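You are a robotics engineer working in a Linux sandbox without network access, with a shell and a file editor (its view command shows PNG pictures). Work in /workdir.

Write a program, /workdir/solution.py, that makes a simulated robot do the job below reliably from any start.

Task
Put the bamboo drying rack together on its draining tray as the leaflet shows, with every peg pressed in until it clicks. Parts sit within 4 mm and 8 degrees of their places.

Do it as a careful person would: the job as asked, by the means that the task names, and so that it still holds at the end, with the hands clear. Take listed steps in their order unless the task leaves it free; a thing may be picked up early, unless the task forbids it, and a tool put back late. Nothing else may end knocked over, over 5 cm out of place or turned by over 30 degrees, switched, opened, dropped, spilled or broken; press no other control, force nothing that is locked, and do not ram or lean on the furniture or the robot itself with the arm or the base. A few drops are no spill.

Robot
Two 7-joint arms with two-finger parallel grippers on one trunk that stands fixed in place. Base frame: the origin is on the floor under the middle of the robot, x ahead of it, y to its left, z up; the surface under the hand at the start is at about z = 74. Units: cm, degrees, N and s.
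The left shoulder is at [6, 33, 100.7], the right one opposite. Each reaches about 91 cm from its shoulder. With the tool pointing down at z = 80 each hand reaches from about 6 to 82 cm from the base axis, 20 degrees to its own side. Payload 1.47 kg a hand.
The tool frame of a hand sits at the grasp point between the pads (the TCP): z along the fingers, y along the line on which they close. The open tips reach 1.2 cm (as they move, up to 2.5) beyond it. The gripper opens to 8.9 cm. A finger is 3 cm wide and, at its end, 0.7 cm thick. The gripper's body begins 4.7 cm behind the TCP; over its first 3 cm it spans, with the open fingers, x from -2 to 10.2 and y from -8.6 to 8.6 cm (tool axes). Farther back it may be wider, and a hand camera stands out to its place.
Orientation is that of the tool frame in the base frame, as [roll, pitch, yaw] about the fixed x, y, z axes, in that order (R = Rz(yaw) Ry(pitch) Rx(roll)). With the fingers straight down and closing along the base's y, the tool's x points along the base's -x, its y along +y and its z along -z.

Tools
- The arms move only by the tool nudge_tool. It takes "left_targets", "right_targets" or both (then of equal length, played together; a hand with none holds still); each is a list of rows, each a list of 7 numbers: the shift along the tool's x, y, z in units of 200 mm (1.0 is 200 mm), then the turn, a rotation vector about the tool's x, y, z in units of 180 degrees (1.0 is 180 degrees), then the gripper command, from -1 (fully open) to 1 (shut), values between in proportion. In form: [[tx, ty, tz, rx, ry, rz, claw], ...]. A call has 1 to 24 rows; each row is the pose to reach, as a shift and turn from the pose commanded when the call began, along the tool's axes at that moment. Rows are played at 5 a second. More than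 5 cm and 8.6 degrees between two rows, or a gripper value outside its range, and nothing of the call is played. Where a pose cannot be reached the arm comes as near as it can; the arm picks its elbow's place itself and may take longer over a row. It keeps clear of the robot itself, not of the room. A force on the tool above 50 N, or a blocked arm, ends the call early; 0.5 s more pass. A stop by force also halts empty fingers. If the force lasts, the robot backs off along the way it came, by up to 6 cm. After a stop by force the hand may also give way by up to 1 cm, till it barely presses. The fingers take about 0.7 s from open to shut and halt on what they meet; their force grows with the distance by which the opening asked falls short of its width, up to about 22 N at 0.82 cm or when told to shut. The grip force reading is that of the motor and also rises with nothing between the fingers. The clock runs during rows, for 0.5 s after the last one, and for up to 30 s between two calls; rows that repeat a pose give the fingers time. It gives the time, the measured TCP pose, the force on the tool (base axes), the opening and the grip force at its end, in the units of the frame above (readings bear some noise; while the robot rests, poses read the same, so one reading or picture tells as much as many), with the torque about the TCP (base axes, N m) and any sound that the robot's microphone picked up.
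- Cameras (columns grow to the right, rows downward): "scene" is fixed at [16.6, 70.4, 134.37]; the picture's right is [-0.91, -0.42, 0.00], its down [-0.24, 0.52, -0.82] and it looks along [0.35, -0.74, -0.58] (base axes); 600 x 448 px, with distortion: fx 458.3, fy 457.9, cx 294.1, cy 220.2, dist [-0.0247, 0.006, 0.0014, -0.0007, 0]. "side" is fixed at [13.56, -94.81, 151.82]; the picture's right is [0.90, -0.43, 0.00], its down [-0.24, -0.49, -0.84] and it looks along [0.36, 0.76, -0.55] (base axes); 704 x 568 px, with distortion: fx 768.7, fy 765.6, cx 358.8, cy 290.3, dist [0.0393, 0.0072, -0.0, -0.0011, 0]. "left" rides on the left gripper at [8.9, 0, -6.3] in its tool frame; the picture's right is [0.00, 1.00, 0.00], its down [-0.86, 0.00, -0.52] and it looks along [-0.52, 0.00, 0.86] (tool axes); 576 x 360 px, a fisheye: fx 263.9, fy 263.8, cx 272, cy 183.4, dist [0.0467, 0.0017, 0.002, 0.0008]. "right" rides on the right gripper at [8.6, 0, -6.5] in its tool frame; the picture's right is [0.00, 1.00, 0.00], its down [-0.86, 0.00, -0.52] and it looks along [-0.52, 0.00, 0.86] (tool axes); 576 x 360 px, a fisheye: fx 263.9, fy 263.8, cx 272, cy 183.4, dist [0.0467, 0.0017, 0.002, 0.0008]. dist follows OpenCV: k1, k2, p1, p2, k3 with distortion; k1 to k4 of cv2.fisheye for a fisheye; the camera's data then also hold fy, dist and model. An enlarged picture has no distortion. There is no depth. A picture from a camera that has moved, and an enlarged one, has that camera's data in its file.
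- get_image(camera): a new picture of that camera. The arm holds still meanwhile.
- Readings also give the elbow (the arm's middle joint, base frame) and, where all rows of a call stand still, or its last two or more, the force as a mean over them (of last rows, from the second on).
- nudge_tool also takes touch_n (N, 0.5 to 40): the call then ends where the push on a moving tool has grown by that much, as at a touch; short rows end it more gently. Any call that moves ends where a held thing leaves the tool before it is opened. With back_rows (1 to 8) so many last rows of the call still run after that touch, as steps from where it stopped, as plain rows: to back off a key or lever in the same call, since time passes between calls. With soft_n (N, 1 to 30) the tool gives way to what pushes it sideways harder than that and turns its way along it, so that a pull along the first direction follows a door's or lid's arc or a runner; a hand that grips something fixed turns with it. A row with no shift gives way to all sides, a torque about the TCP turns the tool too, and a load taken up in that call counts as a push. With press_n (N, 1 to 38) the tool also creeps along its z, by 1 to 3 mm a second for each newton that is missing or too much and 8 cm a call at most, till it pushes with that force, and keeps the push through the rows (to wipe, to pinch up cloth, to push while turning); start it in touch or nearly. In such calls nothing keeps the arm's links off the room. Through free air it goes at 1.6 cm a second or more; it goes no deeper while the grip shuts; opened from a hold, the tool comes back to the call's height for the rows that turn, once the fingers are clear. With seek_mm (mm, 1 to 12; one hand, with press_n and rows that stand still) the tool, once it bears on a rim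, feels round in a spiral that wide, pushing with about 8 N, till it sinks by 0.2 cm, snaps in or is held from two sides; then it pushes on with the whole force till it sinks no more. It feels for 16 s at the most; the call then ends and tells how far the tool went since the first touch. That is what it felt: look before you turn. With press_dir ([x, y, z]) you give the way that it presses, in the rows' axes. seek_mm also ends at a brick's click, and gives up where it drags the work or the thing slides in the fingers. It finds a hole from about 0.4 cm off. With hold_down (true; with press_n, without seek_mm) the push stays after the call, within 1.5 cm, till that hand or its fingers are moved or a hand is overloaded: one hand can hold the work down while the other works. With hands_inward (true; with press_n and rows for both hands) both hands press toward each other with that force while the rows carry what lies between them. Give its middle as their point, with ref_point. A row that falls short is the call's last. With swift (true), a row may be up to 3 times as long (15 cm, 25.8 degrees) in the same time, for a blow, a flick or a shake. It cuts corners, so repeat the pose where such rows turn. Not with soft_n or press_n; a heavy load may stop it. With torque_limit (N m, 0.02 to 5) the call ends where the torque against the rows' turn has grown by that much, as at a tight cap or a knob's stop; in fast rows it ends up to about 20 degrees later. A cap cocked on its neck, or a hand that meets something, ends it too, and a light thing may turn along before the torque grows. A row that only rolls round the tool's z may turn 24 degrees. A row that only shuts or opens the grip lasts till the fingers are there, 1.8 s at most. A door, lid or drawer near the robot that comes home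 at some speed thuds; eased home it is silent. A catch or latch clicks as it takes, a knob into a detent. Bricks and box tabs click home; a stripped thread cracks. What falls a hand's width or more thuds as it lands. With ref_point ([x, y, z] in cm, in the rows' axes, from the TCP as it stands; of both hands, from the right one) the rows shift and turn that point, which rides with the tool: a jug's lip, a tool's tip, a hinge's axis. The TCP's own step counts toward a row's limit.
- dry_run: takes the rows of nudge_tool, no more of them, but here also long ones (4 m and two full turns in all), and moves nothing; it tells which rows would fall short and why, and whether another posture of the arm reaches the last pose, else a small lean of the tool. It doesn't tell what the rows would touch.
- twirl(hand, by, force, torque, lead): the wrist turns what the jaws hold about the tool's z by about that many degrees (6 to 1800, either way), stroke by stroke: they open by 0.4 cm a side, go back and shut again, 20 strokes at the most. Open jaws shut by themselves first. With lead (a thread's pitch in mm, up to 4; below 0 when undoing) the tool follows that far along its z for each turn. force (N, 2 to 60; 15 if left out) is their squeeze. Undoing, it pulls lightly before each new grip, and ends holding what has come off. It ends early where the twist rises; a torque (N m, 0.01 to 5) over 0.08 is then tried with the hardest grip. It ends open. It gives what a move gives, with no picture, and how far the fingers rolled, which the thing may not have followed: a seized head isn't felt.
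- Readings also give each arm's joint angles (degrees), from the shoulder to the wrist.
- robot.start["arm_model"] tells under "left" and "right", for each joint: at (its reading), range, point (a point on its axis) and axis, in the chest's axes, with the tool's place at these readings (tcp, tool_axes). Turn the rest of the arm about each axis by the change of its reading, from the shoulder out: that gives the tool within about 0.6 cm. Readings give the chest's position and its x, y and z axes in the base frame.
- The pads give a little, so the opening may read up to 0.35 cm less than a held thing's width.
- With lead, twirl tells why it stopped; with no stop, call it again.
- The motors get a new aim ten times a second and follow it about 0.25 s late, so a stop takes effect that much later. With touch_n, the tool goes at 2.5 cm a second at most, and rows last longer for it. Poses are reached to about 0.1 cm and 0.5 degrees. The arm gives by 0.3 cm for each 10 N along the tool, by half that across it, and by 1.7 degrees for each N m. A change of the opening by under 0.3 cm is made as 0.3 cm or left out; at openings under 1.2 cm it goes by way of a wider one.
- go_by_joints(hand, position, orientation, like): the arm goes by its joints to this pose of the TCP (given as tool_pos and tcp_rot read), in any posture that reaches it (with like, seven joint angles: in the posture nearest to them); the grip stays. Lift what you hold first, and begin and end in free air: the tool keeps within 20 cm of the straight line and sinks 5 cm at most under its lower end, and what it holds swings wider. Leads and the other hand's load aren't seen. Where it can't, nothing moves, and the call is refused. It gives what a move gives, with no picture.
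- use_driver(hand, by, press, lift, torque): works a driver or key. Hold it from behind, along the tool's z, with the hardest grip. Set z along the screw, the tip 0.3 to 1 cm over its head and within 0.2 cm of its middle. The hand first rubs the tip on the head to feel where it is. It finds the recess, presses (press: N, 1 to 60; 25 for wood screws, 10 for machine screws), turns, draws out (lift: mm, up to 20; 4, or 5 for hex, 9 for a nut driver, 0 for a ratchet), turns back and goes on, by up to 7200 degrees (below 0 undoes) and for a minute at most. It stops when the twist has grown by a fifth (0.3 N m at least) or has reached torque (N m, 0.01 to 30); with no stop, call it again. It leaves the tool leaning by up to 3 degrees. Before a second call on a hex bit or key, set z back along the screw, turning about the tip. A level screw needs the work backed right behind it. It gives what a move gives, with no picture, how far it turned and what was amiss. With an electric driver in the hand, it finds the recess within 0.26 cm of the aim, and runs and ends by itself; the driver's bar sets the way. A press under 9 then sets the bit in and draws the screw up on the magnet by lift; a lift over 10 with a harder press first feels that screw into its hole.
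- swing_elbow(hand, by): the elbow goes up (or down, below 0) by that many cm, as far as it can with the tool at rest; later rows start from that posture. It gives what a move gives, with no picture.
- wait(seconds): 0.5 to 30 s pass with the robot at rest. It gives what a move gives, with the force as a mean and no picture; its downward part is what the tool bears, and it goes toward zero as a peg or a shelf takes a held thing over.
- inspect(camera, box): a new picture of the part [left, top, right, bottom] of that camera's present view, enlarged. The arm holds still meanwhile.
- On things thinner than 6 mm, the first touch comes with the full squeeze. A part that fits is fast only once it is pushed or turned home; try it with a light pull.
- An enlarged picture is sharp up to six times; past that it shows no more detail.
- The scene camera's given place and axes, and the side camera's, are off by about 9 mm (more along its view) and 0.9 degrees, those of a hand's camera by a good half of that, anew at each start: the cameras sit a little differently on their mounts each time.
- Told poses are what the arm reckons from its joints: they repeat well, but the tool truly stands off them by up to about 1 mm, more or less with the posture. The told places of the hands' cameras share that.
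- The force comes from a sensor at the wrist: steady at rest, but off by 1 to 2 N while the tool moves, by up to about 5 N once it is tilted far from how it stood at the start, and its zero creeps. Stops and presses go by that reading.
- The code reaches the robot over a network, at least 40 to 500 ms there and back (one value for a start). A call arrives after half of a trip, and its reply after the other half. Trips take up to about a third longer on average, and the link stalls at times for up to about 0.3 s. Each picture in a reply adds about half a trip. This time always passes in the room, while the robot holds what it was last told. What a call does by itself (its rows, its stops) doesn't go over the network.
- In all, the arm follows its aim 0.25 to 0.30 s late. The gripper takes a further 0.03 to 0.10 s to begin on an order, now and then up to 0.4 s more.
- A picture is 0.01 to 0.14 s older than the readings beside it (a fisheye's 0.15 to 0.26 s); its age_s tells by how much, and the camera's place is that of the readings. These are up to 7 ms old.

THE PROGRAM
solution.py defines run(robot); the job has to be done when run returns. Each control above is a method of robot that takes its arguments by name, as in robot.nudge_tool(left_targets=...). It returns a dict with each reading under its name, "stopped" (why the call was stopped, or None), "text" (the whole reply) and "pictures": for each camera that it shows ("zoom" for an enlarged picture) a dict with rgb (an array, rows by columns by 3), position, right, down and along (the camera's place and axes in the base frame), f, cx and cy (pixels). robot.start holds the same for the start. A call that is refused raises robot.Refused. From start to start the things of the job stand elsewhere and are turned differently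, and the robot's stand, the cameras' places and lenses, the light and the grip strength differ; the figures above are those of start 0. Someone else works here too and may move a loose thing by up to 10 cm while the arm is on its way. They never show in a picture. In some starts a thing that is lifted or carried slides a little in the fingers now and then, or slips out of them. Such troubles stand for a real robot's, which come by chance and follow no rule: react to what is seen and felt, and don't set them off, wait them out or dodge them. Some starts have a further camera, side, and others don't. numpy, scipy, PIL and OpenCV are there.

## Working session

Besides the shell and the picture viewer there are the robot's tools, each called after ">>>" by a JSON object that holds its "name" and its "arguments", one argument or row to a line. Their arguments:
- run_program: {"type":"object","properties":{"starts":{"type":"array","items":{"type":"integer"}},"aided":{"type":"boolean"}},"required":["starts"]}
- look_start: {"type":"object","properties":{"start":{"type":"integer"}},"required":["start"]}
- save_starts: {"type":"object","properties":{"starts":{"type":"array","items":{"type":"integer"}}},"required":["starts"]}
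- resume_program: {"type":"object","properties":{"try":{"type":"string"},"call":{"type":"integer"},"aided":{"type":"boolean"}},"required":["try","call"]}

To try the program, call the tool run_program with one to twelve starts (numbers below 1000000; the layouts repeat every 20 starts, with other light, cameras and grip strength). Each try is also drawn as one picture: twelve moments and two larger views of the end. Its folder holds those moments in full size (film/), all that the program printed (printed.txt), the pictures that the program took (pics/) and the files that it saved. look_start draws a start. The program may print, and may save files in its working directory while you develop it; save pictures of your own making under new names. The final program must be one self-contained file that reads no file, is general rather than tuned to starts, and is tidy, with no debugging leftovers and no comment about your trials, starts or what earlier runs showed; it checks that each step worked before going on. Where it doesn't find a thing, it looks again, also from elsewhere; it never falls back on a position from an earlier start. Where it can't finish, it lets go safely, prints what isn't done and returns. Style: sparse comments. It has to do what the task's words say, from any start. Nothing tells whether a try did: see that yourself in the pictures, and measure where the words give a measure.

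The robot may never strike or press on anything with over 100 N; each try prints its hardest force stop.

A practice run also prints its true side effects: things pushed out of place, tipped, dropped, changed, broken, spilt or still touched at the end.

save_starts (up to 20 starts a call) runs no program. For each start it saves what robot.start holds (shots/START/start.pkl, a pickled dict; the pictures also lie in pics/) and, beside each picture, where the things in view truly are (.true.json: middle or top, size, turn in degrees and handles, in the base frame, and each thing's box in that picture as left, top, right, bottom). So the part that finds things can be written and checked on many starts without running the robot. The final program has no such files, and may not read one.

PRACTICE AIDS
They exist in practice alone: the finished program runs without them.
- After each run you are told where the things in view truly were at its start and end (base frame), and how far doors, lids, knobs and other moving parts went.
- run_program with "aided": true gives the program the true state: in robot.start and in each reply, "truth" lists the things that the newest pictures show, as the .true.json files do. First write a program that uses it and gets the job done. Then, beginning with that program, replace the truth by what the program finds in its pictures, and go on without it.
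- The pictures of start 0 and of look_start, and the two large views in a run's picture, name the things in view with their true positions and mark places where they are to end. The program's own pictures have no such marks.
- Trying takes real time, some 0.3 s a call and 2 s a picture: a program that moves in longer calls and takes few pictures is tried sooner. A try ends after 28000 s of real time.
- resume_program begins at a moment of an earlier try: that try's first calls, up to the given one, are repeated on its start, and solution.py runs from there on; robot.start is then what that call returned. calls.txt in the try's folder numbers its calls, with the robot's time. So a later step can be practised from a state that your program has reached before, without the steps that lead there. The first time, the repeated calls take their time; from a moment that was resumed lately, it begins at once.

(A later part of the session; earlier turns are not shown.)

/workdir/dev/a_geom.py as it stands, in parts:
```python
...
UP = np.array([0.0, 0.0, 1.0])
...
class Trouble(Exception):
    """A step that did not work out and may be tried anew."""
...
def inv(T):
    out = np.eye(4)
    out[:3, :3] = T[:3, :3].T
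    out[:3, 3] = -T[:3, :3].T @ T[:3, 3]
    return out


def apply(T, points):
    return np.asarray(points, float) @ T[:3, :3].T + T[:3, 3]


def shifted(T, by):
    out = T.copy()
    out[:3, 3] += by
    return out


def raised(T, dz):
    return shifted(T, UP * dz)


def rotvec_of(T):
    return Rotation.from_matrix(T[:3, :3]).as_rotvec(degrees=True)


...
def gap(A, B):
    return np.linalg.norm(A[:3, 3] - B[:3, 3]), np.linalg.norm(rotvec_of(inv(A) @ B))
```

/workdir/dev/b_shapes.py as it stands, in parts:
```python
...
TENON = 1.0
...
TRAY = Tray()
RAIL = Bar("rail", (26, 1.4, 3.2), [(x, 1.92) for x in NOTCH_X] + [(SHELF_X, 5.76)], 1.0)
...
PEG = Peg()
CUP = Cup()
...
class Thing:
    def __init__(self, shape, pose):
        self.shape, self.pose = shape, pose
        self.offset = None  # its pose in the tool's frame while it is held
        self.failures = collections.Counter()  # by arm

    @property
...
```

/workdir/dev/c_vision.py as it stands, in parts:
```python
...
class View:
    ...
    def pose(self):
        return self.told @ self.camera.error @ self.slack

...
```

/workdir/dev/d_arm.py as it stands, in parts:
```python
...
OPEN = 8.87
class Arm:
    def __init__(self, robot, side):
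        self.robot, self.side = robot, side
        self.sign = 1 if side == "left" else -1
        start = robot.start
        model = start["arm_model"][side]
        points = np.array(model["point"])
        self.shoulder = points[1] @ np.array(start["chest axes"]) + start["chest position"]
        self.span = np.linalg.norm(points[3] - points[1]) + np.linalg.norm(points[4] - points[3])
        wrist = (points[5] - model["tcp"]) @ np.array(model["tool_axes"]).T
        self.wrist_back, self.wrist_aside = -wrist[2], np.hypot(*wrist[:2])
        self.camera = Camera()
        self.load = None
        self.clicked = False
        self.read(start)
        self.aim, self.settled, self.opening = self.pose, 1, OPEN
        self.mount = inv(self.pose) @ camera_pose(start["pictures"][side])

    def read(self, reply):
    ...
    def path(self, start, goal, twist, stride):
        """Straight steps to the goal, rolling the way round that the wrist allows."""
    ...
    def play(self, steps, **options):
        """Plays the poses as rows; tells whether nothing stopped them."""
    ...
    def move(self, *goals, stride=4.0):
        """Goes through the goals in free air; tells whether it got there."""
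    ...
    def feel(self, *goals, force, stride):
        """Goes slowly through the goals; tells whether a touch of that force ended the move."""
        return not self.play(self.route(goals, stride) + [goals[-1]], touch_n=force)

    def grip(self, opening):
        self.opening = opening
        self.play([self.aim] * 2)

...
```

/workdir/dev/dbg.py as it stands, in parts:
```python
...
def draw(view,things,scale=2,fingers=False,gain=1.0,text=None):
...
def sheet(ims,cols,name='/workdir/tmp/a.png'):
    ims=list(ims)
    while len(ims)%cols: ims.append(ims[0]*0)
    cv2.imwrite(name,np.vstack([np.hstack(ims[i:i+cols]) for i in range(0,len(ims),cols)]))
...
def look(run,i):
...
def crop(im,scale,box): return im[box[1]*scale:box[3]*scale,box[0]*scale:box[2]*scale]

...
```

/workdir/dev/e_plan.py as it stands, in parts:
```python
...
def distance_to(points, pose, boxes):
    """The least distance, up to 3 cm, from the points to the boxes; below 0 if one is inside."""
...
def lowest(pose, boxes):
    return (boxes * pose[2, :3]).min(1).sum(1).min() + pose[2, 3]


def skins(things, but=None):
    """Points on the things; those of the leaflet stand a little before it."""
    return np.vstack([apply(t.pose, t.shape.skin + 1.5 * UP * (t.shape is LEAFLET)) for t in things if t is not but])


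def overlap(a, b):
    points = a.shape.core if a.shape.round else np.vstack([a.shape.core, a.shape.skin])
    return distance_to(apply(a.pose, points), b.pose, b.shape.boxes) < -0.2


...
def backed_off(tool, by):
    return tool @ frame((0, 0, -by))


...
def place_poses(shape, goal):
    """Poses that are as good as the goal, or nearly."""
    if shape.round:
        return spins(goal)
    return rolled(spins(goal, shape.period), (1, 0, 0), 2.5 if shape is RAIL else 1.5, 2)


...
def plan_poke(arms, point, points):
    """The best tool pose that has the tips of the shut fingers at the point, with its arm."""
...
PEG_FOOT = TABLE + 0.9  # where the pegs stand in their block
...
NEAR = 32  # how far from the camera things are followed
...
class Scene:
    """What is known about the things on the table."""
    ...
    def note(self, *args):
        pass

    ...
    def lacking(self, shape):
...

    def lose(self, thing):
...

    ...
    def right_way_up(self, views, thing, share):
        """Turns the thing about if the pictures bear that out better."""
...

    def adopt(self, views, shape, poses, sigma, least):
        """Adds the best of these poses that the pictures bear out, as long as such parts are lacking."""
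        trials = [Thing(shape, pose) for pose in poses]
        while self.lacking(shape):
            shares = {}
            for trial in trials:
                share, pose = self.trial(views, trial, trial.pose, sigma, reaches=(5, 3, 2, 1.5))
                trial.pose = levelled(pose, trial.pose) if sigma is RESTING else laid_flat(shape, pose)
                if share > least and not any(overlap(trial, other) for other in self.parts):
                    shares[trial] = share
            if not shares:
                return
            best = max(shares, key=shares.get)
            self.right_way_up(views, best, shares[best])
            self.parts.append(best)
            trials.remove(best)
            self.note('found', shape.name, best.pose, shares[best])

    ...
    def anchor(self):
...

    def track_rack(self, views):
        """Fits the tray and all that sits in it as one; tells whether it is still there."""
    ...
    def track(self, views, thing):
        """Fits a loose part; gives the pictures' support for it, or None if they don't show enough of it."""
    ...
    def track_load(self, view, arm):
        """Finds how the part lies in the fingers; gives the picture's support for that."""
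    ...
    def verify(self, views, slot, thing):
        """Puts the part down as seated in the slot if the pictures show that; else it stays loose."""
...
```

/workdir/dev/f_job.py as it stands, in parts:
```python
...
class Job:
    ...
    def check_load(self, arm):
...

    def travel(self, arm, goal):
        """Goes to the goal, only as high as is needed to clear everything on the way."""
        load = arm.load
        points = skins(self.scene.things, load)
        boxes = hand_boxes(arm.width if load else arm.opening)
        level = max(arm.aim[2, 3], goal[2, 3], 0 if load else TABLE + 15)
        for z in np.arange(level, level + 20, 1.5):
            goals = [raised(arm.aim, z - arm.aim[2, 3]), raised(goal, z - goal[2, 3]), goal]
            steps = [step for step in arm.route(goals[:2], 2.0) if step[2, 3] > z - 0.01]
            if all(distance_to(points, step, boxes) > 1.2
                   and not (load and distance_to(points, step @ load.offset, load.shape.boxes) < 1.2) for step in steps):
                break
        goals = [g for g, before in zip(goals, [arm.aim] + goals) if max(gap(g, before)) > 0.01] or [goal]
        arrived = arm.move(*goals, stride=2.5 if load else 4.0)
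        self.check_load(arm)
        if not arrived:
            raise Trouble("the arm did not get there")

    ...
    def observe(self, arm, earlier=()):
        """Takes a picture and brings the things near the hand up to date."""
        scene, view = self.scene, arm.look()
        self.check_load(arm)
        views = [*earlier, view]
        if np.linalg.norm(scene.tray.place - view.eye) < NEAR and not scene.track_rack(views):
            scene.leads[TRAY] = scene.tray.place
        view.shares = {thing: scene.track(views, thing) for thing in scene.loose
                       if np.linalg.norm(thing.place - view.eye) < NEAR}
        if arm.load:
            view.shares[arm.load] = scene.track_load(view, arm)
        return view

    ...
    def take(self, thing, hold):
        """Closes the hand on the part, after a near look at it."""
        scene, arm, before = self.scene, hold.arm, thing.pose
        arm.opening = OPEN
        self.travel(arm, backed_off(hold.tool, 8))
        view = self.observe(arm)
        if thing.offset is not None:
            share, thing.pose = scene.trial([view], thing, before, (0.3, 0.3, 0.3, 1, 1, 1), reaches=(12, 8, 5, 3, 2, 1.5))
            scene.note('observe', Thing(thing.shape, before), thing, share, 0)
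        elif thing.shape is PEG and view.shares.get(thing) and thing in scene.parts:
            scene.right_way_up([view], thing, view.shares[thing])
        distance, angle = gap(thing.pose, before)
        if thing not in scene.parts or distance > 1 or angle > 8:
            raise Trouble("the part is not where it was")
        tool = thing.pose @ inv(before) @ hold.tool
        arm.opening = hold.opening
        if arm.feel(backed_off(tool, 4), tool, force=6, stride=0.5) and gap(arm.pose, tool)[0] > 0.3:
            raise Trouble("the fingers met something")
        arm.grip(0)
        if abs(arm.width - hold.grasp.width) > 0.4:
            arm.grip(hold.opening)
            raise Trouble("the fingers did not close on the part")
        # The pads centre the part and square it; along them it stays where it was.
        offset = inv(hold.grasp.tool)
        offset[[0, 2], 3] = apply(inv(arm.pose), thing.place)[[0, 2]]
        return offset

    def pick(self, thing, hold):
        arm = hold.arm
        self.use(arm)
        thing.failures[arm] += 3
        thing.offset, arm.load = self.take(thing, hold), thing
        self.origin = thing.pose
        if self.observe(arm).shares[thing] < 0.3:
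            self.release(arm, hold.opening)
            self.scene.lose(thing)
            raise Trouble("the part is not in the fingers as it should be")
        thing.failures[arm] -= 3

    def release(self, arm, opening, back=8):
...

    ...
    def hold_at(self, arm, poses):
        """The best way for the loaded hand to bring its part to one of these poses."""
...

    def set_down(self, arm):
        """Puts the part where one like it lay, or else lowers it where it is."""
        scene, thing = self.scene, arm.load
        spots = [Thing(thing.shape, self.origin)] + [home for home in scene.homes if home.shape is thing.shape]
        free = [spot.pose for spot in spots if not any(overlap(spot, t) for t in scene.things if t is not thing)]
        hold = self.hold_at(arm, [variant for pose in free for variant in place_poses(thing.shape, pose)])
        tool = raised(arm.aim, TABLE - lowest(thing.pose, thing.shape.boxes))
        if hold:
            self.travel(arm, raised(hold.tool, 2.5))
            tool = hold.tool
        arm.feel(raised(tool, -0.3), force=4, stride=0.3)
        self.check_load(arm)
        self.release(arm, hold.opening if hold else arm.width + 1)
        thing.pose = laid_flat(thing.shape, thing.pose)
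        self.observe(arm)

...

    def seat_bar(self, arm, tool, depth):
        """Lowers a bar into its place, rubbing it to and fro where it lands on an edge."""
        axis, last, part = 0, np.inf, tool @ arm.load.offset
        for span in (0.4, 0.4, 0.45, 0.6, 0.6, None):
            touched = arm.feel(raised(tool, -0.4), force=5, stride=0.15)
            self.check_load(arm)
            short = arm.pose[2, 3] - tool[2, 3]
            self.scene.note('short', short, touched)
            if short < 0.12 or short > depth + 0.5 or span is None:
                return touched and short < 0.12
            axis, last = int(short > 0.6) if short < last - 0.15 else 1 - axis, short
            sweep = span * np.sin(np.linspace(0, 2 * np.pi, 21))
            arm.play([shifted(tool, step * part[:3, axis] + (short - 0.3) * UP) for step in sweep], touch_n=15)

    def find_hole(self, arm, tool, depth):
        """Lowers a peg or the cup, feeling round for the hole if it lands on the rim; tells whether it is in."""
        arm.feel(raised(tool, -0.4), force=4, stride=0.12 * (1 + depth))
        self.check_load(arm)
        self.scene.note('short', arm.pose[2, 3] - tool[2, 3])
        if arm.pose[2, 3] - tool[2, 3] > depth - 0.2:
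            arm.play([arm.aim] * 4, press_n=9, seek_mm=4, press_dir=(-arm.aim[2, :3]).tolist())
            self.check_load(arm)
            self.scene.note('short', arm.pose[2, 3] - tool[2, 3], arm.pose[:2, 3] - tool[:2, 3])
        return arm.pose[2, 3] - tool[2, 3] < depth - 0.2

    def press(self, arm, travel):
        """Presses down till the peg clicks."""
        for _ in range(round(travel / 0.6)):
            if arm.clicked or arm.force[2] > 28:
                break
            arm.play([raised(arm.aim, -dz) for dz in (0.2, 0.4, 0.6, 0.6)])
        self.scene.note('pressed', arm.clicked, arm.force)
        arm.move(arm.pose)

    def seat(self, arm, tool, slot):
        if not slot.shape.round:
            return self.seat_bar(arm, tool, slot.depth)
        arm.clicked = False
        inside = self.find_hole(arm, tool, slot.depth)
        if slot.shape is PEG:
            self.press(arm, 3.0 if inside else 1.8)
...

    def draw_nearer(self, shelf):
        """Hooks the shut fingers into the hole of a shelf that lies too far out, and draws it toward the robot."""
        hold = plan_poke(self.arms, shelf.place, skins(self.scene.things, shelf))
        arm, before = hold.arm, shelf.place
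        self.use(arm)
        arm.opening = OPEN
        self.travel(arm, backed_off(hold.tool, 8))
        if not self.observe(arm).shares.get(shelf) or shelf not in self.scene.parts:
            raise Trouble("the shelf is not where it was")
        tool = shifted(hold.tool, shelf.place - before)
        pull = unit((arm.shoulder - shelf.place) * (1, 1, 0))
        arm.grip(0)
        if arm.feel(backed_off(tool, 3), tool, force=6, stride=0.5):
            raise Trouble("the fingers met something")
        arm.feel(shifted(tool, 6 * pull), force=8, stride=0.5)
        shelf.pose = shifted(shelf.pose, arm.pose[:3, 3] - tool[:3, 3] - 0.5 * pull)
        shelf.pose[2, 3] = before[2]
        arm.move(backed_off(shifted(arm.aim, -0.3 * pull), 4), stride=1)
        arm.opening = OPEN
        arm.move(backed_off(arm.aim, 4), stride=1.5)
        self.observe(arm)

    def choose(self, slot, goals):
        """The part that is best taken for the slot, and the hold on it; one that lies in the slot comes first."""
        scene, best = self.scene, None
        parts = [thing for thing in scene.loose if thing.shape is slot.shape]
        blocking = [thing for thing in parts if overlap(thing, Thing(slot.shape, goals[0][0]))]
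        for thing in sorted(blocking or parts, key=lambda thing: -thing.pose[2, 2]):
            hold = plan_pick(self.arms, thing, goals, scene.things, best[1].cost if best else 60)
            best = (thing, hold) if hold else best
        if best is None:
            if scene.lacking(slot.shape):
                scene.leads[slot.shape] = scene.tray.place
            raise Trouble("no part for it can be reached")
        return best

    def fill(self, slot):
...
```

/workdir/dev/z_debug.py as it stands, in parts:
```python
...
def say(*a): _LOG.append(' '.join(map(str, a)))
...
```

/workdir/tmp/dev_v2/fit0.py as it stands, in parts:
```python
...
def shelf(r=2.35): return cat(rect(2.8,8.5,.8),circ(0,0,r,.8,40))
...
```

```bash
cd /workdir; ls runs | tail -8; ls runs/013_start100; cat tmp/show.sh; python tmp/sum.py 013_start109 013_start100; tmp/show.sh 013_start100 168 199
```

```text
010_start104
010_start109
010_start115
011_start100
011_start109
012_start109
013_start100
013_start109
calls.txt
film
film.png
log.txt
looks.pkl
pics
printed.txt
solution.py
#!/bin/bash
# show.sh run from to : log lines between call numbers, without joint angles
python3 - "$@" <<'PY'
import sys,re
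run,a,b=sys.argv[1],int(sys.argv[2]),int(sys.argv[3]); skip=sys.argv[4] if len(sys.argv)>4 else None
n=0
for l in open(f'/workdir/runs/{run}/log.txt'):
    m=re.match(r'\s+#(\d+)',l)
    if m: n=int(m.group(1))
    if a<=n<=b:
        if skip and re.search(skip,l): continue
        l=re.sub(r' J\[[^\]]*\]','',l.rstrip()).replace("stopped in row","STOP row").replace(": the force on the tool changed by as much as was asked; the commanded pose is now the measured one","").replace(', ',' ').replace('observe','ob')
        print(l[:200])
PY
##### 013_start109
#21 frai R h.86 h.84~.80 -0.0 v0.96/z-0.14/xy0.07
#36 nrai R h.72~.49 h.72~.49 -0.02 v0.92/z-0.03/xy0.06
#49 sla1 L h.90 h.72~.87(0.1,-0.15,-0.01) 0.13 0.13 0.12 0.1 h.89 0.13 0.1 h.88 0.14 0.11 h.81~.85 0.12 v0.96/z0.17/xy0.04
#88 sla2 L h.90<L24 0.1,-0.3,-0.0 t0> h.84~.85 0.03 v0.97/z0.12/xy0.04
#101 sla3 L h.93 h.88 -0.01 v0.93/z0.10/xy0.07
#114 sla4 L h.97 h.94 -0.01 v0.91/z0.06/xy0.05
#127 cupshe L h.99 h.85 0.05 v0.99/z0.07/xy0.05
#140 fpegsla1 R h.59~.62 h.40~.36 0.8 0.31 click v0.68/z0.02/xy0.08
#158 npegsla1 R h.70~.71 h.16~.17 0.76 click v0.94/z0.03/xy0.06
#175 fpegsla2 R h.71~.71 h.08~.10 0.86 0.34 click v0.91/z0.07/xy0.06
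#191 npegsla2 R h.57~.41 h.32~.25 0.8 click v0.87/z0.08/xy0.07
#208 fpegsla3 R h.58~.55 h.39~.32 0.75 click v0.83/z-1.28/xy0.32
#225 npegsla3 R h.75~.75 h.16~.05 0.93 0.28 click v0.61/z0.07/xy0.17
#241 fpegsla4 R h.37~.32 h.28~.06 0.77 click v0.82/z-0.04/xy0.04
#258 npegsla4 R h.50~.60 h.32~.32 0.78 click v0.75/z0.02/xy0.01
#275 cup R h.73~.69 h.63~.63 -0.01 v1.0/z0.00/xy0.08
##### 013_start100
#20 frai R h.77~.73 h.83~.74 -0.01 v0.95/z0.21/xy0.11
#35 nrai R h.76~.86 h.81~.82 0.41 0.01 v0.88/z-0.08/xy0.08
#50 sla1 L h1.00 h.91 -0.0 v0.9/z0.10/xy0.08
#64 sla2 L h.94 h.92 0.01 v0.94/z0.08/xy0.02
#77 sla3 L h.98 h.93 -0.01 v0.91/z0.09/xy0.02
#90 sla4 L h.94 h.86 -0.0 v0.9/z0.01/xy0.06
#103 cupshe L h.95 h.87 0.02 v0.88/z0.04/xy0.05
#116 fpegsla1 R h.56~.53 h.48~.44 0.81 0.35 click v0.68/z-0.01/xy0.15
#133 npegsla1 R h.35~.66(-0.01,0.21,0.0) h.04~.06 0.59 click v0.93/z0.09/xy0.13
#151 fpegsla2 R h.62~.58 h.31~.36 0.78 click v0.82/z-0.08/xy0.15
#168 npegsla2 R h.76~.76 h.16~.24 0.99 0.35 NOCLICK PRESS NOCLICK v0.4/z-1.01/xy0.58 !!#199 part does not sit right
#199 npegsla2 R h.68~.80 h.17~.17 1.21 0.09 NOCLICK PRESS NOCLICK v0.31/z-1.15/xy0.26 lose:peg@L55 !!#231 part does not sit right
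#231 npegsla2 SEEK:peg lose:peg@L57 found:peg[56.55 18.04 75.52 -96.19 -70.81 -70.81] 0.94 found:peg[56.27 16.95 75.94 -88.18 -55.76 -87.07] 0.92 R h.66~.74 h.12~.20 2.27 0.98 NOCLICK h.00<L61 -0.2,0.1,0.4 t4>~.20(-0.01,-0.23,0.0) 0.61 NOCLICK PRESS NOCLICK v0.2/z-0.92/xy0.26 lose:peg@L62 !!#279 part does not sit right
#279 npegsla2 SEEK:peg found:peg[42.83 -4.2 81.91 11.58 -130.4 5.3] 0.77 R h.80~.80 lose:peg@L67 h.12~.20 0.82 0.23 click v0.87/z0.09/xy0.04
#302 fpegsla3 SEEK:peg lose:peg@L72 SEEK:peg found:peg[61.39 4.65 77.42 -167.97 -3.87 -61.98] 0.94 found:peg[60.77 5.69 78.65 168.99 -1.46 60.99] 0.98 R h.66~.66 h.21~.00 0.77 click v0.44/z-0.06/xy0.05
#333 npegsla3 Lface1 h.69<L80 -0.2,-0.3,-0.0 t102>~.71 HANDOVER h.59<L81 0.0,0.1,-0.4 t40>~.60 R h.47<L83 0.0,0.1,-0.3 t40>~.83(-0.01,0.9,-0.0) h.11<L84 -0.0,0.1,0.5 t5>~.12 0.44 NOCLICK PRESS NOCLICK v0.15/z-0.49/xy0.12 lose:peg@L85 !!#379 part does not sit right
#379 npegsla3 SEEK:peg lose:peg@L86 lose:peg@L87 found:peg[62.16 9.07 77.75 57.22 -155.88 7.38] 0.77 found:peg[62.97 5.42 79.53 -23.43 -60.09 -38.13] 0.91 SEEK:peg found:peg[61.73 5.95 77.73 -161.75 -18.18 -64.9] 0.87 !!#392part for it can be reached
#392 npegsla3 !!#392part for it can be reached
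#392 fpegsla4 !!#392part for it can be reached
#392 npegsla4 !!#392part for it can be reached
#392 cup R h.75~.73 h.89 0.02 v1.0/z-0.01/xy0.07
  #168 look 47 miss [0.01 0.01 -0.01]
   ob tray at [60.2 1.3 73.94] d[0.02 0.05 -0.06 0.02 0.02 -0.07] s0.87/1300
   verify far peg of slat 2 0.82 [0.15 -0.11 -0.08 0.15 -0.11 -0.08]
== near peg of slat 2
 plan right peg [50.0 -25.9 79.2] face0 c0.0 tips[0.0 0.0 1.1] (27.4 -69 ln0) o2.8
  #169 t418 r 12r  p[49.99 -25.94 90.69] F[0.0 -0.1 -0.8] w8.88 g0
  #170 look 48 miss [0.02 -0.04 0.02]
   ob peg at [49.93 -25.9 79.15] d[-0.04 -0.01 0.0 0.0 -0.0 -0.0] s0.98/73 TRUE-est[-0.13 0.1 -0.05] tilt0
   ob peg at [50.65 -30.28 79.15] d[-0.12 0.03 0.0 -0.0 0.0 -0.0] s0.94/73 TRUE-est[-0.05 0.08 -0.05] tilt0
   ob peg at [62.8 -23.73 79.15] d[-0.08 -0.09 -0.0 0.0 0.0 -0.0] s1.00/73 TRUE-est[-0.0 0.13 -0.05] tilt0
   ob peg at [63.54 -28.13 79.15] d[-0.08 0.03 -0.0 0.0 -0.0 -0.0] s1.00/73 TRUE-est[0.06 0.03 -0.05] tilt0
   ob peg at [54.22 -25.18 79.15] d[-0.13 0.02 -0.0 0.0 0.0 -0.0] s0.99/73 TRUE-est[-0.02 0.08 -0.05] tilt0
   turnabout peg 0.98 0
  #171 t423 r 18r {'touch_n': 6} p[49.95 -25.9 82.72] F[0.2 0.1 -0.4] w2.76 g0
  #172 t425 r 2r  p[49.95 -25.9 82.73] F[0.1 0.2 -0.6] w1.29 g28
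  #173 look 49 miss [0.02 -0.0 0.06]
   ob peg at [50.68 -30.31 79.15] d[0.03 -0.04 0.0 -0.0 0.0 -0.0] s0.96/73 TRUE-est[-0.08 0.11 -0.05] tilt0
   ob peg at [62.87 -23.63 79.15] d[0.07 0.1 -0.0 -0.0 -0.0 0.0] s1.00/43 TRUE-est[-0.07 0.03 -0.05] tilt0
   ob peg at [63.63 -28.06 79.15] d[0.09 0.07 -0.0 -0.0 -0.0 0.0] s1.00/38 TRUE-est[-0.03 -0.04 -0.05] tilt0
   ob peg at [54.2 -25.14 79.15] d[-0.02 0.03 -0.0 0.0 -0.0 -0.0] s0.98/56 TRUE-est[0.0 0.04 -0.05] tilt0
   held peg at [49.93 -25.92 79.15] d[0.02 0.01 0.0 -0.0 -0.02 -0.0] s0.76 TRUE-est[-0.13 0.12 -0.05] tilt0
   held peg at [49.92 -25.91 79.12] d[0.01 0.01 0.03 -0.0 -0.01 -0.0] s0.76 loose TRUE-est[-0.12 0.11 -0.02] tilt0
  #174 t430 r 18r  p[57.17 7.48 87.8] F[0.2 0.0 -0.5] w1.29 g28
  #175 look 50 miss [-0.02 -0.04 -0.02]
   ob tray at [60.22 1.25 73.97] d[0.02 -0.05 -0.03 0.04 0.01 0.02] s0.83/1144
   held peg at [57.19 7.46 84.22] d[-0.0 -0.0 0.0 0.0 -0.0 -0.0] s0.16 TRUE-est[-0.19 -0.16 -0.02] tilt0
   held peg at [57.19 7.45 84.27] d[-0.01 0.0 -0.05 0.0 0.0 0.0] s0.24 loose TRUE-est[-0.19 -0.15 -0.07] tilt0
   ob slat at [60.23 7.42 77.17] d[-0.01 -0.03 -0.0 -0.0 -0.0 -0.08] s0.91/0 TRUE-est[-0.03 0.08 0.03] tilt0
  #176 t434 r 2r  p[57.14 7.49 86.4] F[-0.1 0.2 -0.9] w1.29 g27
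  #177 t436 r 9r {'touch_n': 4} p[57.2 7.52 86.02] F[-0.1 0.1 0.3] w1.29 g28 STOP row 5 (right hand): the force on the tool changed by as much as was asked; the commanded pose now lies on the row's li
   short 0.99
  #178 t453 r 4r {'press_n': 9 'seek_mm': 4} p[57.14 8.2 85.38] F[2.5 -5.5 7.1] w1.29 g28 the right tool went since the first touch: [-0.08 0.66 -0.65]
   short 0.35 [-0.07 0.75]
  #179 t454 r 4r  p[57.32 8.42 85.3] F[2.2 -5.1 13.7] w1.29 g28
  #180 t456 r 4r  p[57.45 8.57 85.17] F[3.6 -4.3 18.4] w1.29 g28
  #181 t458 r 4r  p[57.54 8.6 84.69] F[5.1 -3.1 19.2] w1.29 g28
  #182 t459 r 4r  p[57.57 8.61 84.17] F[4.9 -3.3 19.6] w1.29 g28
  #183 t461 r 4r  p[57.56 8.62 83.6] F[5.5 -4.3 19.5] w1.29 g28
   pressed False [5.5 -4.3 19.5]
  #184 t462 r 2r  p[57.59 8.64 83.62] F[2.5 -6.7 8.9] w1.29 g27
  #185 t464 r 2r  p[57.6 8.63 83.63] F[0.2 0.0 -0.3] w2.88 g0
  #186 t465 r 4r  p[57.02 9.11 86.95] F[-0.1 -0.2 -0.3] w2.88 g0
  #187 t467 r 4r  p[56.85 9.09 90.99] F[0.2 0.2 -0.1] w8.88 g0
 PRESS TOP
  #188 t469 r 2r  p[56.87 9.08 90.96] F[0.3 -0.1 0.0] w0.0 g23
  #189 t471 r 6r  p[57.56 8.61 89.11] F[0.5 0.1 -0.3] w0.0 g23
  #190 t473 r 13r {'touch_n': 5} p[57.63 8.72 88.71] F[0.2 -0.1 0.2] w0.0 g23 STOP row 5 (right hand): the force on the tool changed by as much as was asked; the commanded pose now lies on the row's l
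  #191 t474 r 4r  p[57.66 8.76 88.69] F[1.0 0.1 7.1] w0.0 g23
  #192 t476 r 4r  p[57.8 8.88 88.63] F[1.3 0.3 13.4] w0.0 g23
  #193 t477 r 4r  p[57.9 8.99 88.59] F[1.5 1.0 18.3] w0.0 g23
  #194 t479 r 4r  p[58.05 9.13 88.53] F[2.0 1.3 24.4] w0.0 g22
  #195 t480 r 4r  p[58.16 9.28 88.49] F[2.0 2.4 29.7] w0.0 g22
   pressed False [2.0 2.4 29.7]
  #196 t482 r 2r  p[58.15 9.18 88.61] F[-0.5 -0.2 2.1] w0.0 g22
  #197 t483 r 2r  p[58.09 9.18 90.43] F[0.3 0.4 -0.5] w0.0 g23
  #198 t484 r 5r  p[58.0 9.15 93.48] F[0.6 0.0 -0.3] w8.88 g0
  #199 look 51 miss [-0.0 0.02 0.03]
   ob tray at [60.12 1.36 73.96] d[-0.1 0.11 -0.04 0.03 0.0 0.12] s0.86/1422
   verify near peg of slat 2 0.4 [-0.09 0.58 -1.01 -0.09 0.58 -1.01]
TROUBLE in place: the part does not sit right
== near peg of slat 2
 plan right peg [50.7 -30.3 79.2] face0 c0.0 tips[0.0 0.0 1.1] (27.1 -63 ln0) o2.8
```

```bash
cd /workdir; cat tmp/v1.py; cat > tmp/v2.py <<'E'
import sys; sys.path.insert(0,'/workdir/dev')
from dbg import *
run=sys.argv[1]; ims=[]
for i in map(int,sys.argv[2:]):
    v,ts=look(run,i)
    ims.append(crop(draw(v,[],5),5,(200,120,340,280))); ims.append(crop(draw(v,ts,5),5,(200,120,340,280)))
sheet(ims,2)
E
export OMP_NUM_THREADS=1; python tmp/v2.py 013_start100 49 50
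```

```text
exec(open('/workdir/dev/dbg.py').read())
run=sys.argv[1]; ims=[]
for i in sys.argv[2:]:
    v,ts=look(run,int(i)); ims.append(draw(v,ts,2,text=f'{run} {i}'))
sheet(ims,2 if len(ims)>2 else 1)
```

View /workdir/tmp/a.png

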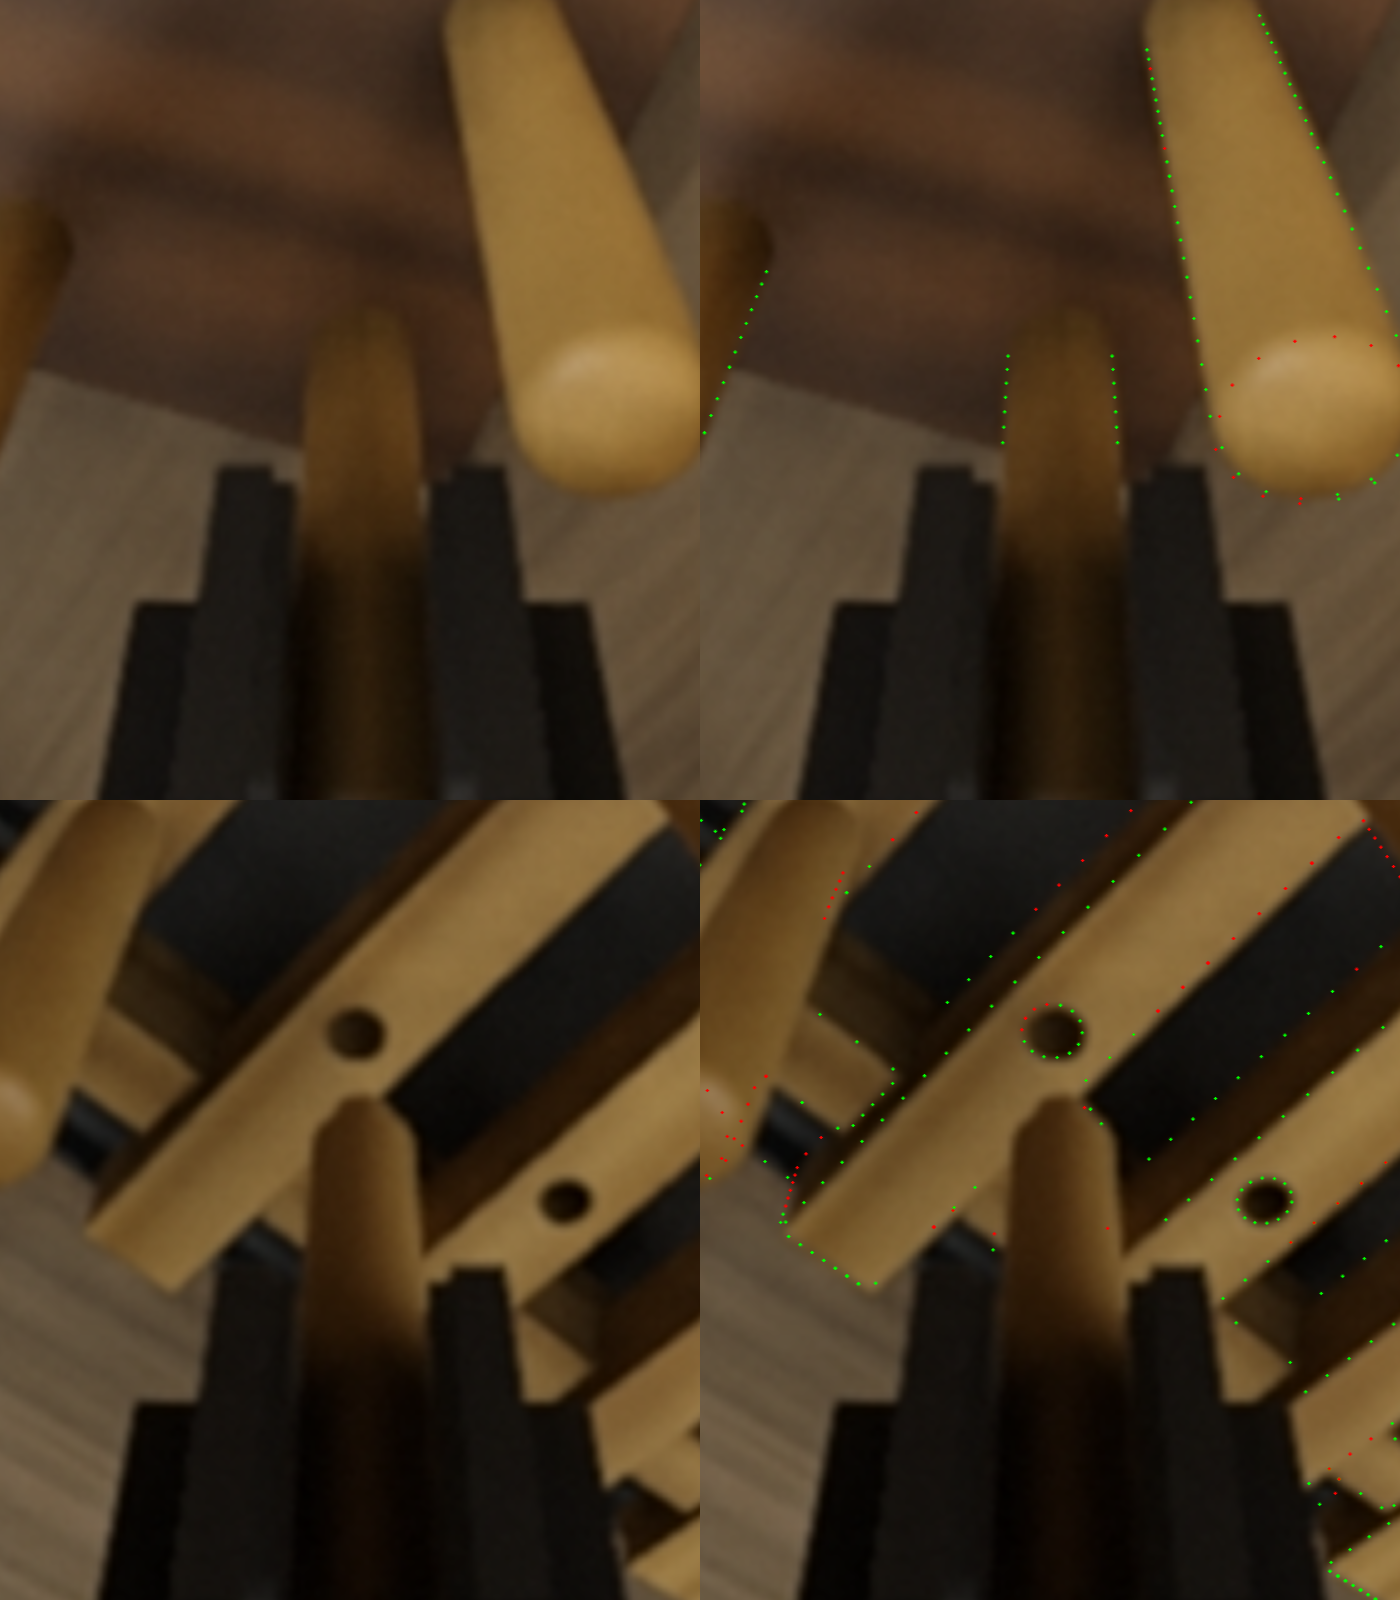

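```bash
cd /workdir; grep -h -m2 "now lies on" runs/013_start100/log.txt | cut -c150-520; tmp/show.sh 013_start100 142 146 'ob |held'; tmp/show.sh 013_start100 160 165 'ob |held';  tmp/show.sh 013_start100 125 130 'ob |held'; tmp/show.sh 013_start109 234 238 'ob |held';  tmp/show.sh 013_start109 250 255 'ob |held'; for r in runs/0*; do [ -f $r/log.txt ] && echo $r $(grep -o 'w1\.[23][0-9]* g[0-9]*' $r/log.txt | tail -1); done | tr '\n' ';'
```

```text
ight hand): the force on the tool changed by as much as was asked; the commanded pose now lies on the row's line, as far along as the tool got
ght hand): the force on the tool changed by as much as was asked; the commanded pose now lies on the row's line, as far along as the tool got
  #142 t367 r 2r  p[57.24 11.61 86.52] F[-0.1 -0.2 -0.6] w1.29 g28
  #143 t369 r 9r {'touch_n': 4} p[57.19 11.68 85.78] F[-0.3 -0.1 0.7] w1.29 g28 STOP row 6 (right hand): the force on the tool changed by as much as was asked; the commanded pose now lies on the row's
   short 0.59
  #144 t370 r 4r  p[57.21 11.65 85.71] F[-1.7 -0.9 6.0] w1.29 g28
  #145 t372 r 4r  p[57.26 11.71 85.48] F[-3.3 -2.1 11.2] w1.29 g28
  #146 t373 r 4r  p[57.3 11.76 85.05] F[-3.5 -2.8 12.7] w1.29 g28 heard: snap
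   pressed True [-3.5 -2.8 12.7]
  #160 t403 r 9r {'touch_n': 4} p[63.04 7.44 85.62] F[-0.1 0.3 1.1] w1.29 g28 STOP row 6 (right hand): the force on the tool changed by as much as was asked; the commanded pose now lies on the row's l
   short 0.78
  #161 t404 r 4r  p[63.06 7.46 85.54] F[-1.7 -0.8 6.4] w1.29 g28
  #162 t406 r 4r  p[63.11 7.5 85.34] F[-1.4 -1.1 9.7] w1.29 g28
  #163 t407 r 4r  p[63.22 7.52 84.87] F[-0.7 -0.3 10.9] w1.29 g28 heard: snap
   pressed True [-0.7 -0.3 10.9]
  #164 t408 r 2r  p[63.19 7.47 84.92] F[-0.3 0.8 -0.1] w1.29 g28
  #165 t410 r 2r  p[63.19 7.48 84.93] F[-0.5 0.1 -0.3] w2.83 g0
  #125 t317 r 2r  p[62.76 11.93 86.19] F[-0.3 0.0 0.0] w1.29 g28
  #126 t319 r 9r {'touch_n': 4} p[62.74 11.96 85.61] F[0.1 0.5 0.9] w1.29 g28 STOP row 6 (right hand): the force on the tool changed by as much as was asked; the commanded pose now lies on the row's l
   short 0.81
  #127 t336 r 4r {'press_n': 9 'seek_mm': 4} p[62.69 11.83 85.15] F[0.9 1.8 8.2] w1.29 g28 the right tool went since the first touch: [-0.06 -0.16 -0.42]
   short 0.35 [-0.02 -0.13]
  #128 t338 r 4r  p[62.67 11.87 84.75] F[-1.0 0.1 11.1] w1.29 g27 heard: snap
   pressed True [-1.0 0.1 11.1]
  #129 t339 r 2r  p[62.65 11.87 84.75] F[0.9 0.9 8.4] w1.29 g28
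  #130 t341 r 2r  p[62.62 11.88 84.76] F[-0.6 0.3 0.1] w2.88 g0
  #234 t564 r 9r {'touch_n': 4} p[62.36 -1.76 85.93] F[-0.5 -1.2 -0.4] w1.29 g28 STOP row 4 (right hand): the force on the tool changed by as much as was asked; the commanded pose now lies on the row'
   short 0.93
  #235 t582 r 4r {'press_n': 9 'seek_mm': 4} p[61.92 -2.36 85.28] F[6.6 4.1 6.4] w1.32 g28 the right tool went since the first touch: [-0.45 -0.64 -0.48]
   short 0.28 [-0.41 -0.7]
  #236 t583 r 4r  p[61.86 -2.25 84.86] F[5.0 4.1 9.5] w1.32 g28 heard: snap
   pressed True [5.0 4.1 9.5]
  #237 t584 r 2r  p[61.82 -2.23 84.86] F[6.3 4.6 6.9] w1.32 g28
  #238 t586 r 2r  p[61.8 -2.24 84.92] F[-0.5 -0.7 -0.8] w2.88 g0
  #250 t609 r 9r {'touch_n': 4} p[67.92 -6.14 85.75] F[0.1 -0.7 0.1] w1.29 g28 STOP row 6 (right hand): the force on the tool changed by as much as was asked; the commanded pose now lies on the row's 
   short 0.77
  #251 t611 r 4r  p[67.94 -6.16 85.61] F[-0.9 -1.1 5.3] w1.29 g28
  #252 t612 r 4r  p[68.04 -6.12 85.44] F[-3.1 -1.7 10.9] w1.29 g28
  #253 t614 r 4r  p[68.03 -6.07 84.98] F[-3.1 -2.7 13.1] w1.29 g28 heard: snap
   pressed True [-3.1 -2.7 13.1]
  #254 t615 r 2r  p[68.06 -6.08 85.0] F[-1.1 -1.1 2.0] w1.29 g27
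  #255 t616 r 2r  p[68.04 -6.09 84.96] F[-0.3 -0.5 -0.5] w2.88 g0
runs/008_start0;runs/010_start100;runs/010_start101 w1.28 g27;runs/010_start102;runs/010_start104;runs/010_start109 w1.29 g28;runs/010_start115;runs/011_start100;runs/011_start109;runs/012_start109;runs/013_start100 w1.29 g28;runs/013_start109 w1.29 g28;
```

```bash
cd /workdir; cp -r dev tmp/dev_v3a; python - <<'E'
import re
p='dev/f_job.py'; s=open(p).read()
a=s.index('    def seat_bar('); b=s.index('    def draw_nearer(')
new='''    def seat_bar(self, arm, tool, depth):
        """Lowers a bar into its place, rubbing it to and fro where it lands on an edge."""
        axis, last, part = 0, np.inf, tool @ arm.load.offset
        for span, leeway in ((0.4, 0.12), (0.4, 0.12), (0.45, 0.27), (0.6, 0.27), (0.6, 0.27), (None, 0.27)):
            touched = arm.feel(raised(tool, -0.5), force=5, stride=0.15)
            self.check_load(arm)
            short = arm.pose[2, 3] - tool[2, 3]
            self.scene.note('short', short, touched)
            if short < leeway or short > depth + 0.5 or span is None:
                return short < leeway
            axis, last = int(short > 0.6) if short < last - 0.15 else 1 - axis, short
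            sweep = span * np.sin(np.linspace(0, 2 * np.pi, 21))
            arm.play([shifted(tool, step * part[:3, axis] + (short - 0.3) * UP) for step in sweep], touch_n=15)

    def seat_cup(self, arm, tool, depth):
        for last in (False, True):
            arm.feel(at_height(arm.aim, tool[2, 3] - 0.6), force=4, stride=0.4)
            self.check_load(arm)
            self.scene.note('short', arm.pose[2, 3] - tool[2, 3])
            inside = arm.pose[2, 3] - tool[2, 3] < depth - 1.2
            if inside or last:
                return inside
            arm.feel_round()

    def press(self, arm, spot, limit):
        """Presses down at the spot till a peg clicks, or stands firm against this force."""
        top = arm.pose[2, 3]
        for _ in range(16):
            push, here = arm.force - arm.idle_force, arm.pose[:2, 3]
            # Under load the arm sags sideways, which would cant the peg; a held peg shows where its hole is.
            aside = spot - here
            if arm.load:
                aside += np.clip(push[:2] / 12 - aside, -0.45, 0.45)
            before = arm.pose[2, 3]
            down = 0.45 if np.linalg.norm(aside) < 0.25 else 0.1
            arm.play([shifted(arm.aim, [*aside, -down])] * 2)
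            self.check_load(arm)
            firm = arm.force[2] - arm.idle_force[2] > limit and before - arm.pose[2, 3] < 0.3 * down
            if arm.clicked or firm or top - arm.pose[2, 3] > TENON + 0.3:
                break
        self.scene.note('pressed', arm.clicked, top - arm.pose[2, 3], arm.force - arm.idle_force, arm.pose[:2, 3] - spot)
        arm.move(arm.pose)

    def seat_peg(self, arm, tool, depth):
        """Presses the peg into its hole, feeling round for that if need be; tells whether it is in."""
        arm.clicked, arm.idle_force = False, arm.force
        touched = arm.feel(raised(tool, -1), force=3, stride=0.25)
        self.check_load(arm)
        top = arm.pose[2, 3]
        self.scene.note('short', top - tool[2, 3])
        if touched:
            self.press(arm, tool[:2, 3], 12)
            if not arm.clicked and top - arm.pose[2, 3] < 0.25:
                arm.feel_round()
                self.check_load(arm)
                self.scene.note('short', arm.pose[2, 3] - tool[2, 3], arm.pose[:2, 3] - tool[:2, 3])
            if not arm.clicked and 0.15 < top - arm.pose[2, 3] < depth:
                self.press(arm, tool[:2, 3], 16)
        return arm.clicked or 0.3 < top - arm.pose[2, 3] < 2.5

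    def press_top(self, arm, peg, place):
        """Presses a peg that stands in its hole home with the shut fingertips."""
        tool = plan_poke([arm], apply(place, UP * PEG.size[2] / 2), skins(self.scene.things, peg)).tool
        arm.grip(0)
        self.travel(arm, raised(tool, 3))
        arm.idle_force = arm.force
        if arm.feel(raised(tool, -0.5), force=3, stride=0.25):
            self.press(arm, tool[:2, 3], 30)
        arm.move(raised(arm.aim, 2.5))
        arm.opening = OPEN
        arm.move(backed_off(arm.aim, 3), stride=1)

    def place(self, arm, slot):
        scene, thing = self.scene, arm.load
        hover = slot.depth + (7 if thing.shape is RAIL else 2)
        seat = {PEG: self.seat_peg, CUP: self.seat_cup}.get(thing.shape, self.seat_bar)
        for _ in range(4):
            goal = scene.goal(slot)
            hold = self.hold_at(arm, place_poses(thing.shape, goal))
            if hold is None:
                raise Trouble("this hand can't bring the part to its place")
            self.travel(arm, raised(hold.tool, hover))
            view = self.observe(arm)
            if TRAY in scene.leads:
                raise Trouble("the tray is not where it was")
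            tool = scene.goal(slot, view) @ inv(goal) @ hold.pose @ inv(thing.offset)
            distance, angle = gap(tool, hold.tool)
            if distance > 1 or angle > 4:
                continue
            arm.move(raised(tool, slot.depth + 0.8), stride=2)
            if seat(arm, tool, slot.depth):
                break
            arm.move(at_height(arm.pose, tool[2, 3] + slot.depth + 1.5), stride=1)
        else:
            raise Trouble("the part does not go in")
        self.release(arm, hold.opening, 12 if thing.shape is RAIL else 8)
        if thing.shape is PEG and not arm.clicked:
            self.press_top(arm, thing, tool @ inv(hold.tool) @ hold.pose)
        if thing.shape is PEG and arm.clicked:
            slot.thing = thing
            scene.anchor()
            return
        view = arm.look()
        scene.track_rack([view])
        scene.verify([view], slot, thing)
        if not slot.thing:
            raise Trouble("the part does not sit right")

'''
s=s[:a]+new+s[b:]
s=s.replace('''        view.shares = {thing: scene.track(views, thing) for thing in scene.loose
                       if np.linalg.norm(thing.place - view.eye) < NEAR}
        if arm.load:
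            view.shares[arm.load] = scene.track_load(view, arm)
''','''        for thing in scene.loose:
            thing.share = scene.track(views, thing) if np.linalg.norm(thing.place - view.eye) < NEAR else None
        if arm.load:
            arm.load.share = scene.track_load(view, arm)
''')
s=s.replace('''        elif thing.shape is PEG and view.shares.get(thing) and thing in scene.parts:
            scene.right_way_up([view], thing, view.shares[thing])''','''        elif thing.shape is PEG and thing.share and thing in scene.parts:
            scene.right_way_up([view], thing, thing.share)''')
s=s.replace('''        self.origin = thing.pose
        if self.observe(arm).shares[thing] < 0.3:
''','''        thing.origin = thing.pose
        self.observe(arm)
        if thing.share < 0.3 and not thing.shape.round:
''')
s=s.replace('Thing(thing.shape, self.origin)','Thing(thing.shape, thing.origin)')
s=s.replace('''        if not self.observe(arm).shares.get(shelf) or shelf not in self.scene.parts:''','''        self.observe(arm)
        if not shelf.share or shelf not in self.scene.parts:''')
s=s.replace('''            if scene.lacking(slot.shape):
                scene.leads[slot.shape] = scene.tray.place
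            raise''','''            scene.leads[slot.shape] = scene.tray.place
            for thing in blocking or parts:
                scene.lose(thing)
            raise''')
s=s.replace('goals = [raised(arm.aim, z - arm.aim[2, 3]), raised(goal, z - goal[2, 3]), goal]','goals = [at_height(arm.aim, z), at_height(goal, z), goal]')
open(p,'w').write(s)

p='dev/a_geom.py'; s=open(p).read()
s=s.replace('''def rotvec_of(T):''','''def at_height(T, z):
    return raised(T, z - T[2, 3])


def rotvec_of(T):''')
open(p,'w').write(s)

p='dev/b_shapes.py'; s=open(p).read()
s=s.replace('''        self.failures = collections.Counter()  # by arm
''','''        self.origin = pose  # where it was last picked up
        self.share = None  # how well the last picture bore it out, if that showed it
        self.failures = collections.Counter()  # by arm
''')
open(p,'w').write(s)

p='dev/d_arm.py'; s=open(p).read()
s=s.replace('''        self.aim, self.settled, self.opening = self.pose, 1, OPEN
''','''        self.aim, self.settled, self.opening = self.pose, 1, OPEN
        self.idle_force = self.force
''')
s=s.replace('''    def grip(self, opening):''','''    def feel_round(self):
        """Feels round for a hole on whose rim the load stands."""
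        self.play([self.aim] * 4, press_n=8, seek_mm=5, press_dir=(-self.aim[2, :3]).tolist())

    def grip(self, opening):''')
open(p,'w').write(s)

p='dev/e_plan.py'; s=open(p).read()
s=s.replace('''                if share > least and not any(overlap(trial, other) for other in self.parts):
''','''                if share > least and self.plausible(trial):
''')
s=s.replace('''    def adopt(self''','''    def plausible(self, thing):
        """Whether the thing rests on something and takes no other part's room."""
        boxes = thing.shape.boxes
        rests = lowest(thing.pose, boxes) < PEG_FOOT + 0.3 or distance_to(skins(self.things), thing.pose, boxes) < 0.6
        return rests and not any(overlap(thing, other) for other in self.parts)

    def adopt(self''')
open(p,'w').write(s)

p='dev/z_debug.py'; s=open(p).read()
s+='''
'''
open(p,'w').write(s)
E
cat > tmp/miss.py <<'E'

# ---- test: spoil the aim for pegs
_goal = Scene.goal
_rng = np.random.default_rng(5)
_offs = {}
def _goal2(self, slot, view=None):
    T = _goal(self, slot, view)
    if view and slot.shape is PEG:
        i = self.slots.index(slot) - 7
        a = _rng.uniform(0, 6.28); r = (0.25, 0.35, 0.45, 0.55)[i % 4]
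        say('   SPOIL', r, round(np.degrees(a)))
        T = shifted(T, (r * np.cos(a), r * np.sin(a), 0))
    return T
Scene.goal = _goal2
E
./build.sh dev/z_debug.py tmp/miss.py; cat tmp/sum.py
```

```text
import sys,re
for run in sys.argv[1:]:
    print('#####',run); n=0; out=''; look=None
    for l in open(f'/workdir/runs/{run}/log.txt'):
        m=re.match(r'\s+#(\d+)',l)
        if m: n=int(m.group(1))
        m=re.search(r' look (\d+)',l)
        if m: look=m.group(1)
        w=l.split()
        if not w: continue
        if w[0]=='==': out+=f"\n#{n} "+''.join(x[0] if x in('far','near') else x[:3] for x in w[1:] if x!='of')
        elif w[0]=='plan': out+=' '+w[1][0].upper()+(''.join(x for x in w if x.startswith('face') and x!='face0'))
        elif w[0]=='held':
            s=re.search(r' s([\d.]+)',l).group(1); t=re.search(r'TRUE-est\[(.*?)\] tilt(\S+)',l)
            d=re.search(r' d\[(.*?)\]',l).group(1).split(', ')
            if 'loose' in l: out+=f'~{s[1:] if s[0]=="0" else s}'+(f'({d[0]},{d[2]},{d[4]})' if float(s)>last+.12 else '')
            else:
                last=float(s); out+=f' h{s[1:] if s[0]=="0" else s}'
                if t:
                    v=[float(x) for x in t.group(1).split(', ')]
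                    if max(map(abs,v))>.24 or t.group(2) not in '01': out+=f'<L{look} {v[0]:.1f},{v[1]:.1f},{v[2]:.1f} t{t.group(2)}>'
        elif w[0]=='short': out+=f' {w[1]}'
        elif w[0]=='pressed': out+=' click' if w[1]=='True' else ' NOCLICK'
        elif w[0]=='verify':
            m=re.search(r'([\d.]+) \[(.*)\]',l); v=[float(x) for x in m.group(2).split(', ')]
            out+=f' v{m.group(1)}/z{max(v[2],v[5]):.2f}/xy{max(abs(x) for x in v[:2]+v[3:5]):.2f}'
        elif w[0]=='TROUBLE': out+=f' !!#{n}'+l.split(':',1)[1].strip()[3:]
        elif w[0] in('SEEK','HANDOVER','SET','PRESS','REFUSED','Traceback'): out+=' '+w[0]+(':'+w[1] if w[0]=='SEEK' else '')
        elif w[0]=='lose': out+=f' lose:{w[1]}@L{look}'
        elif w[0]=='found' and n>22: out+=f' found:{w[1]}'+re.search(r'\[.*',l).group(0).replace(', ',' ')
    lines=[]
    for l in out.split('\n'):
        if not lines or l!=lines[-1]: lines.append(l)
    print('\n'.join(lines[1:]))
```

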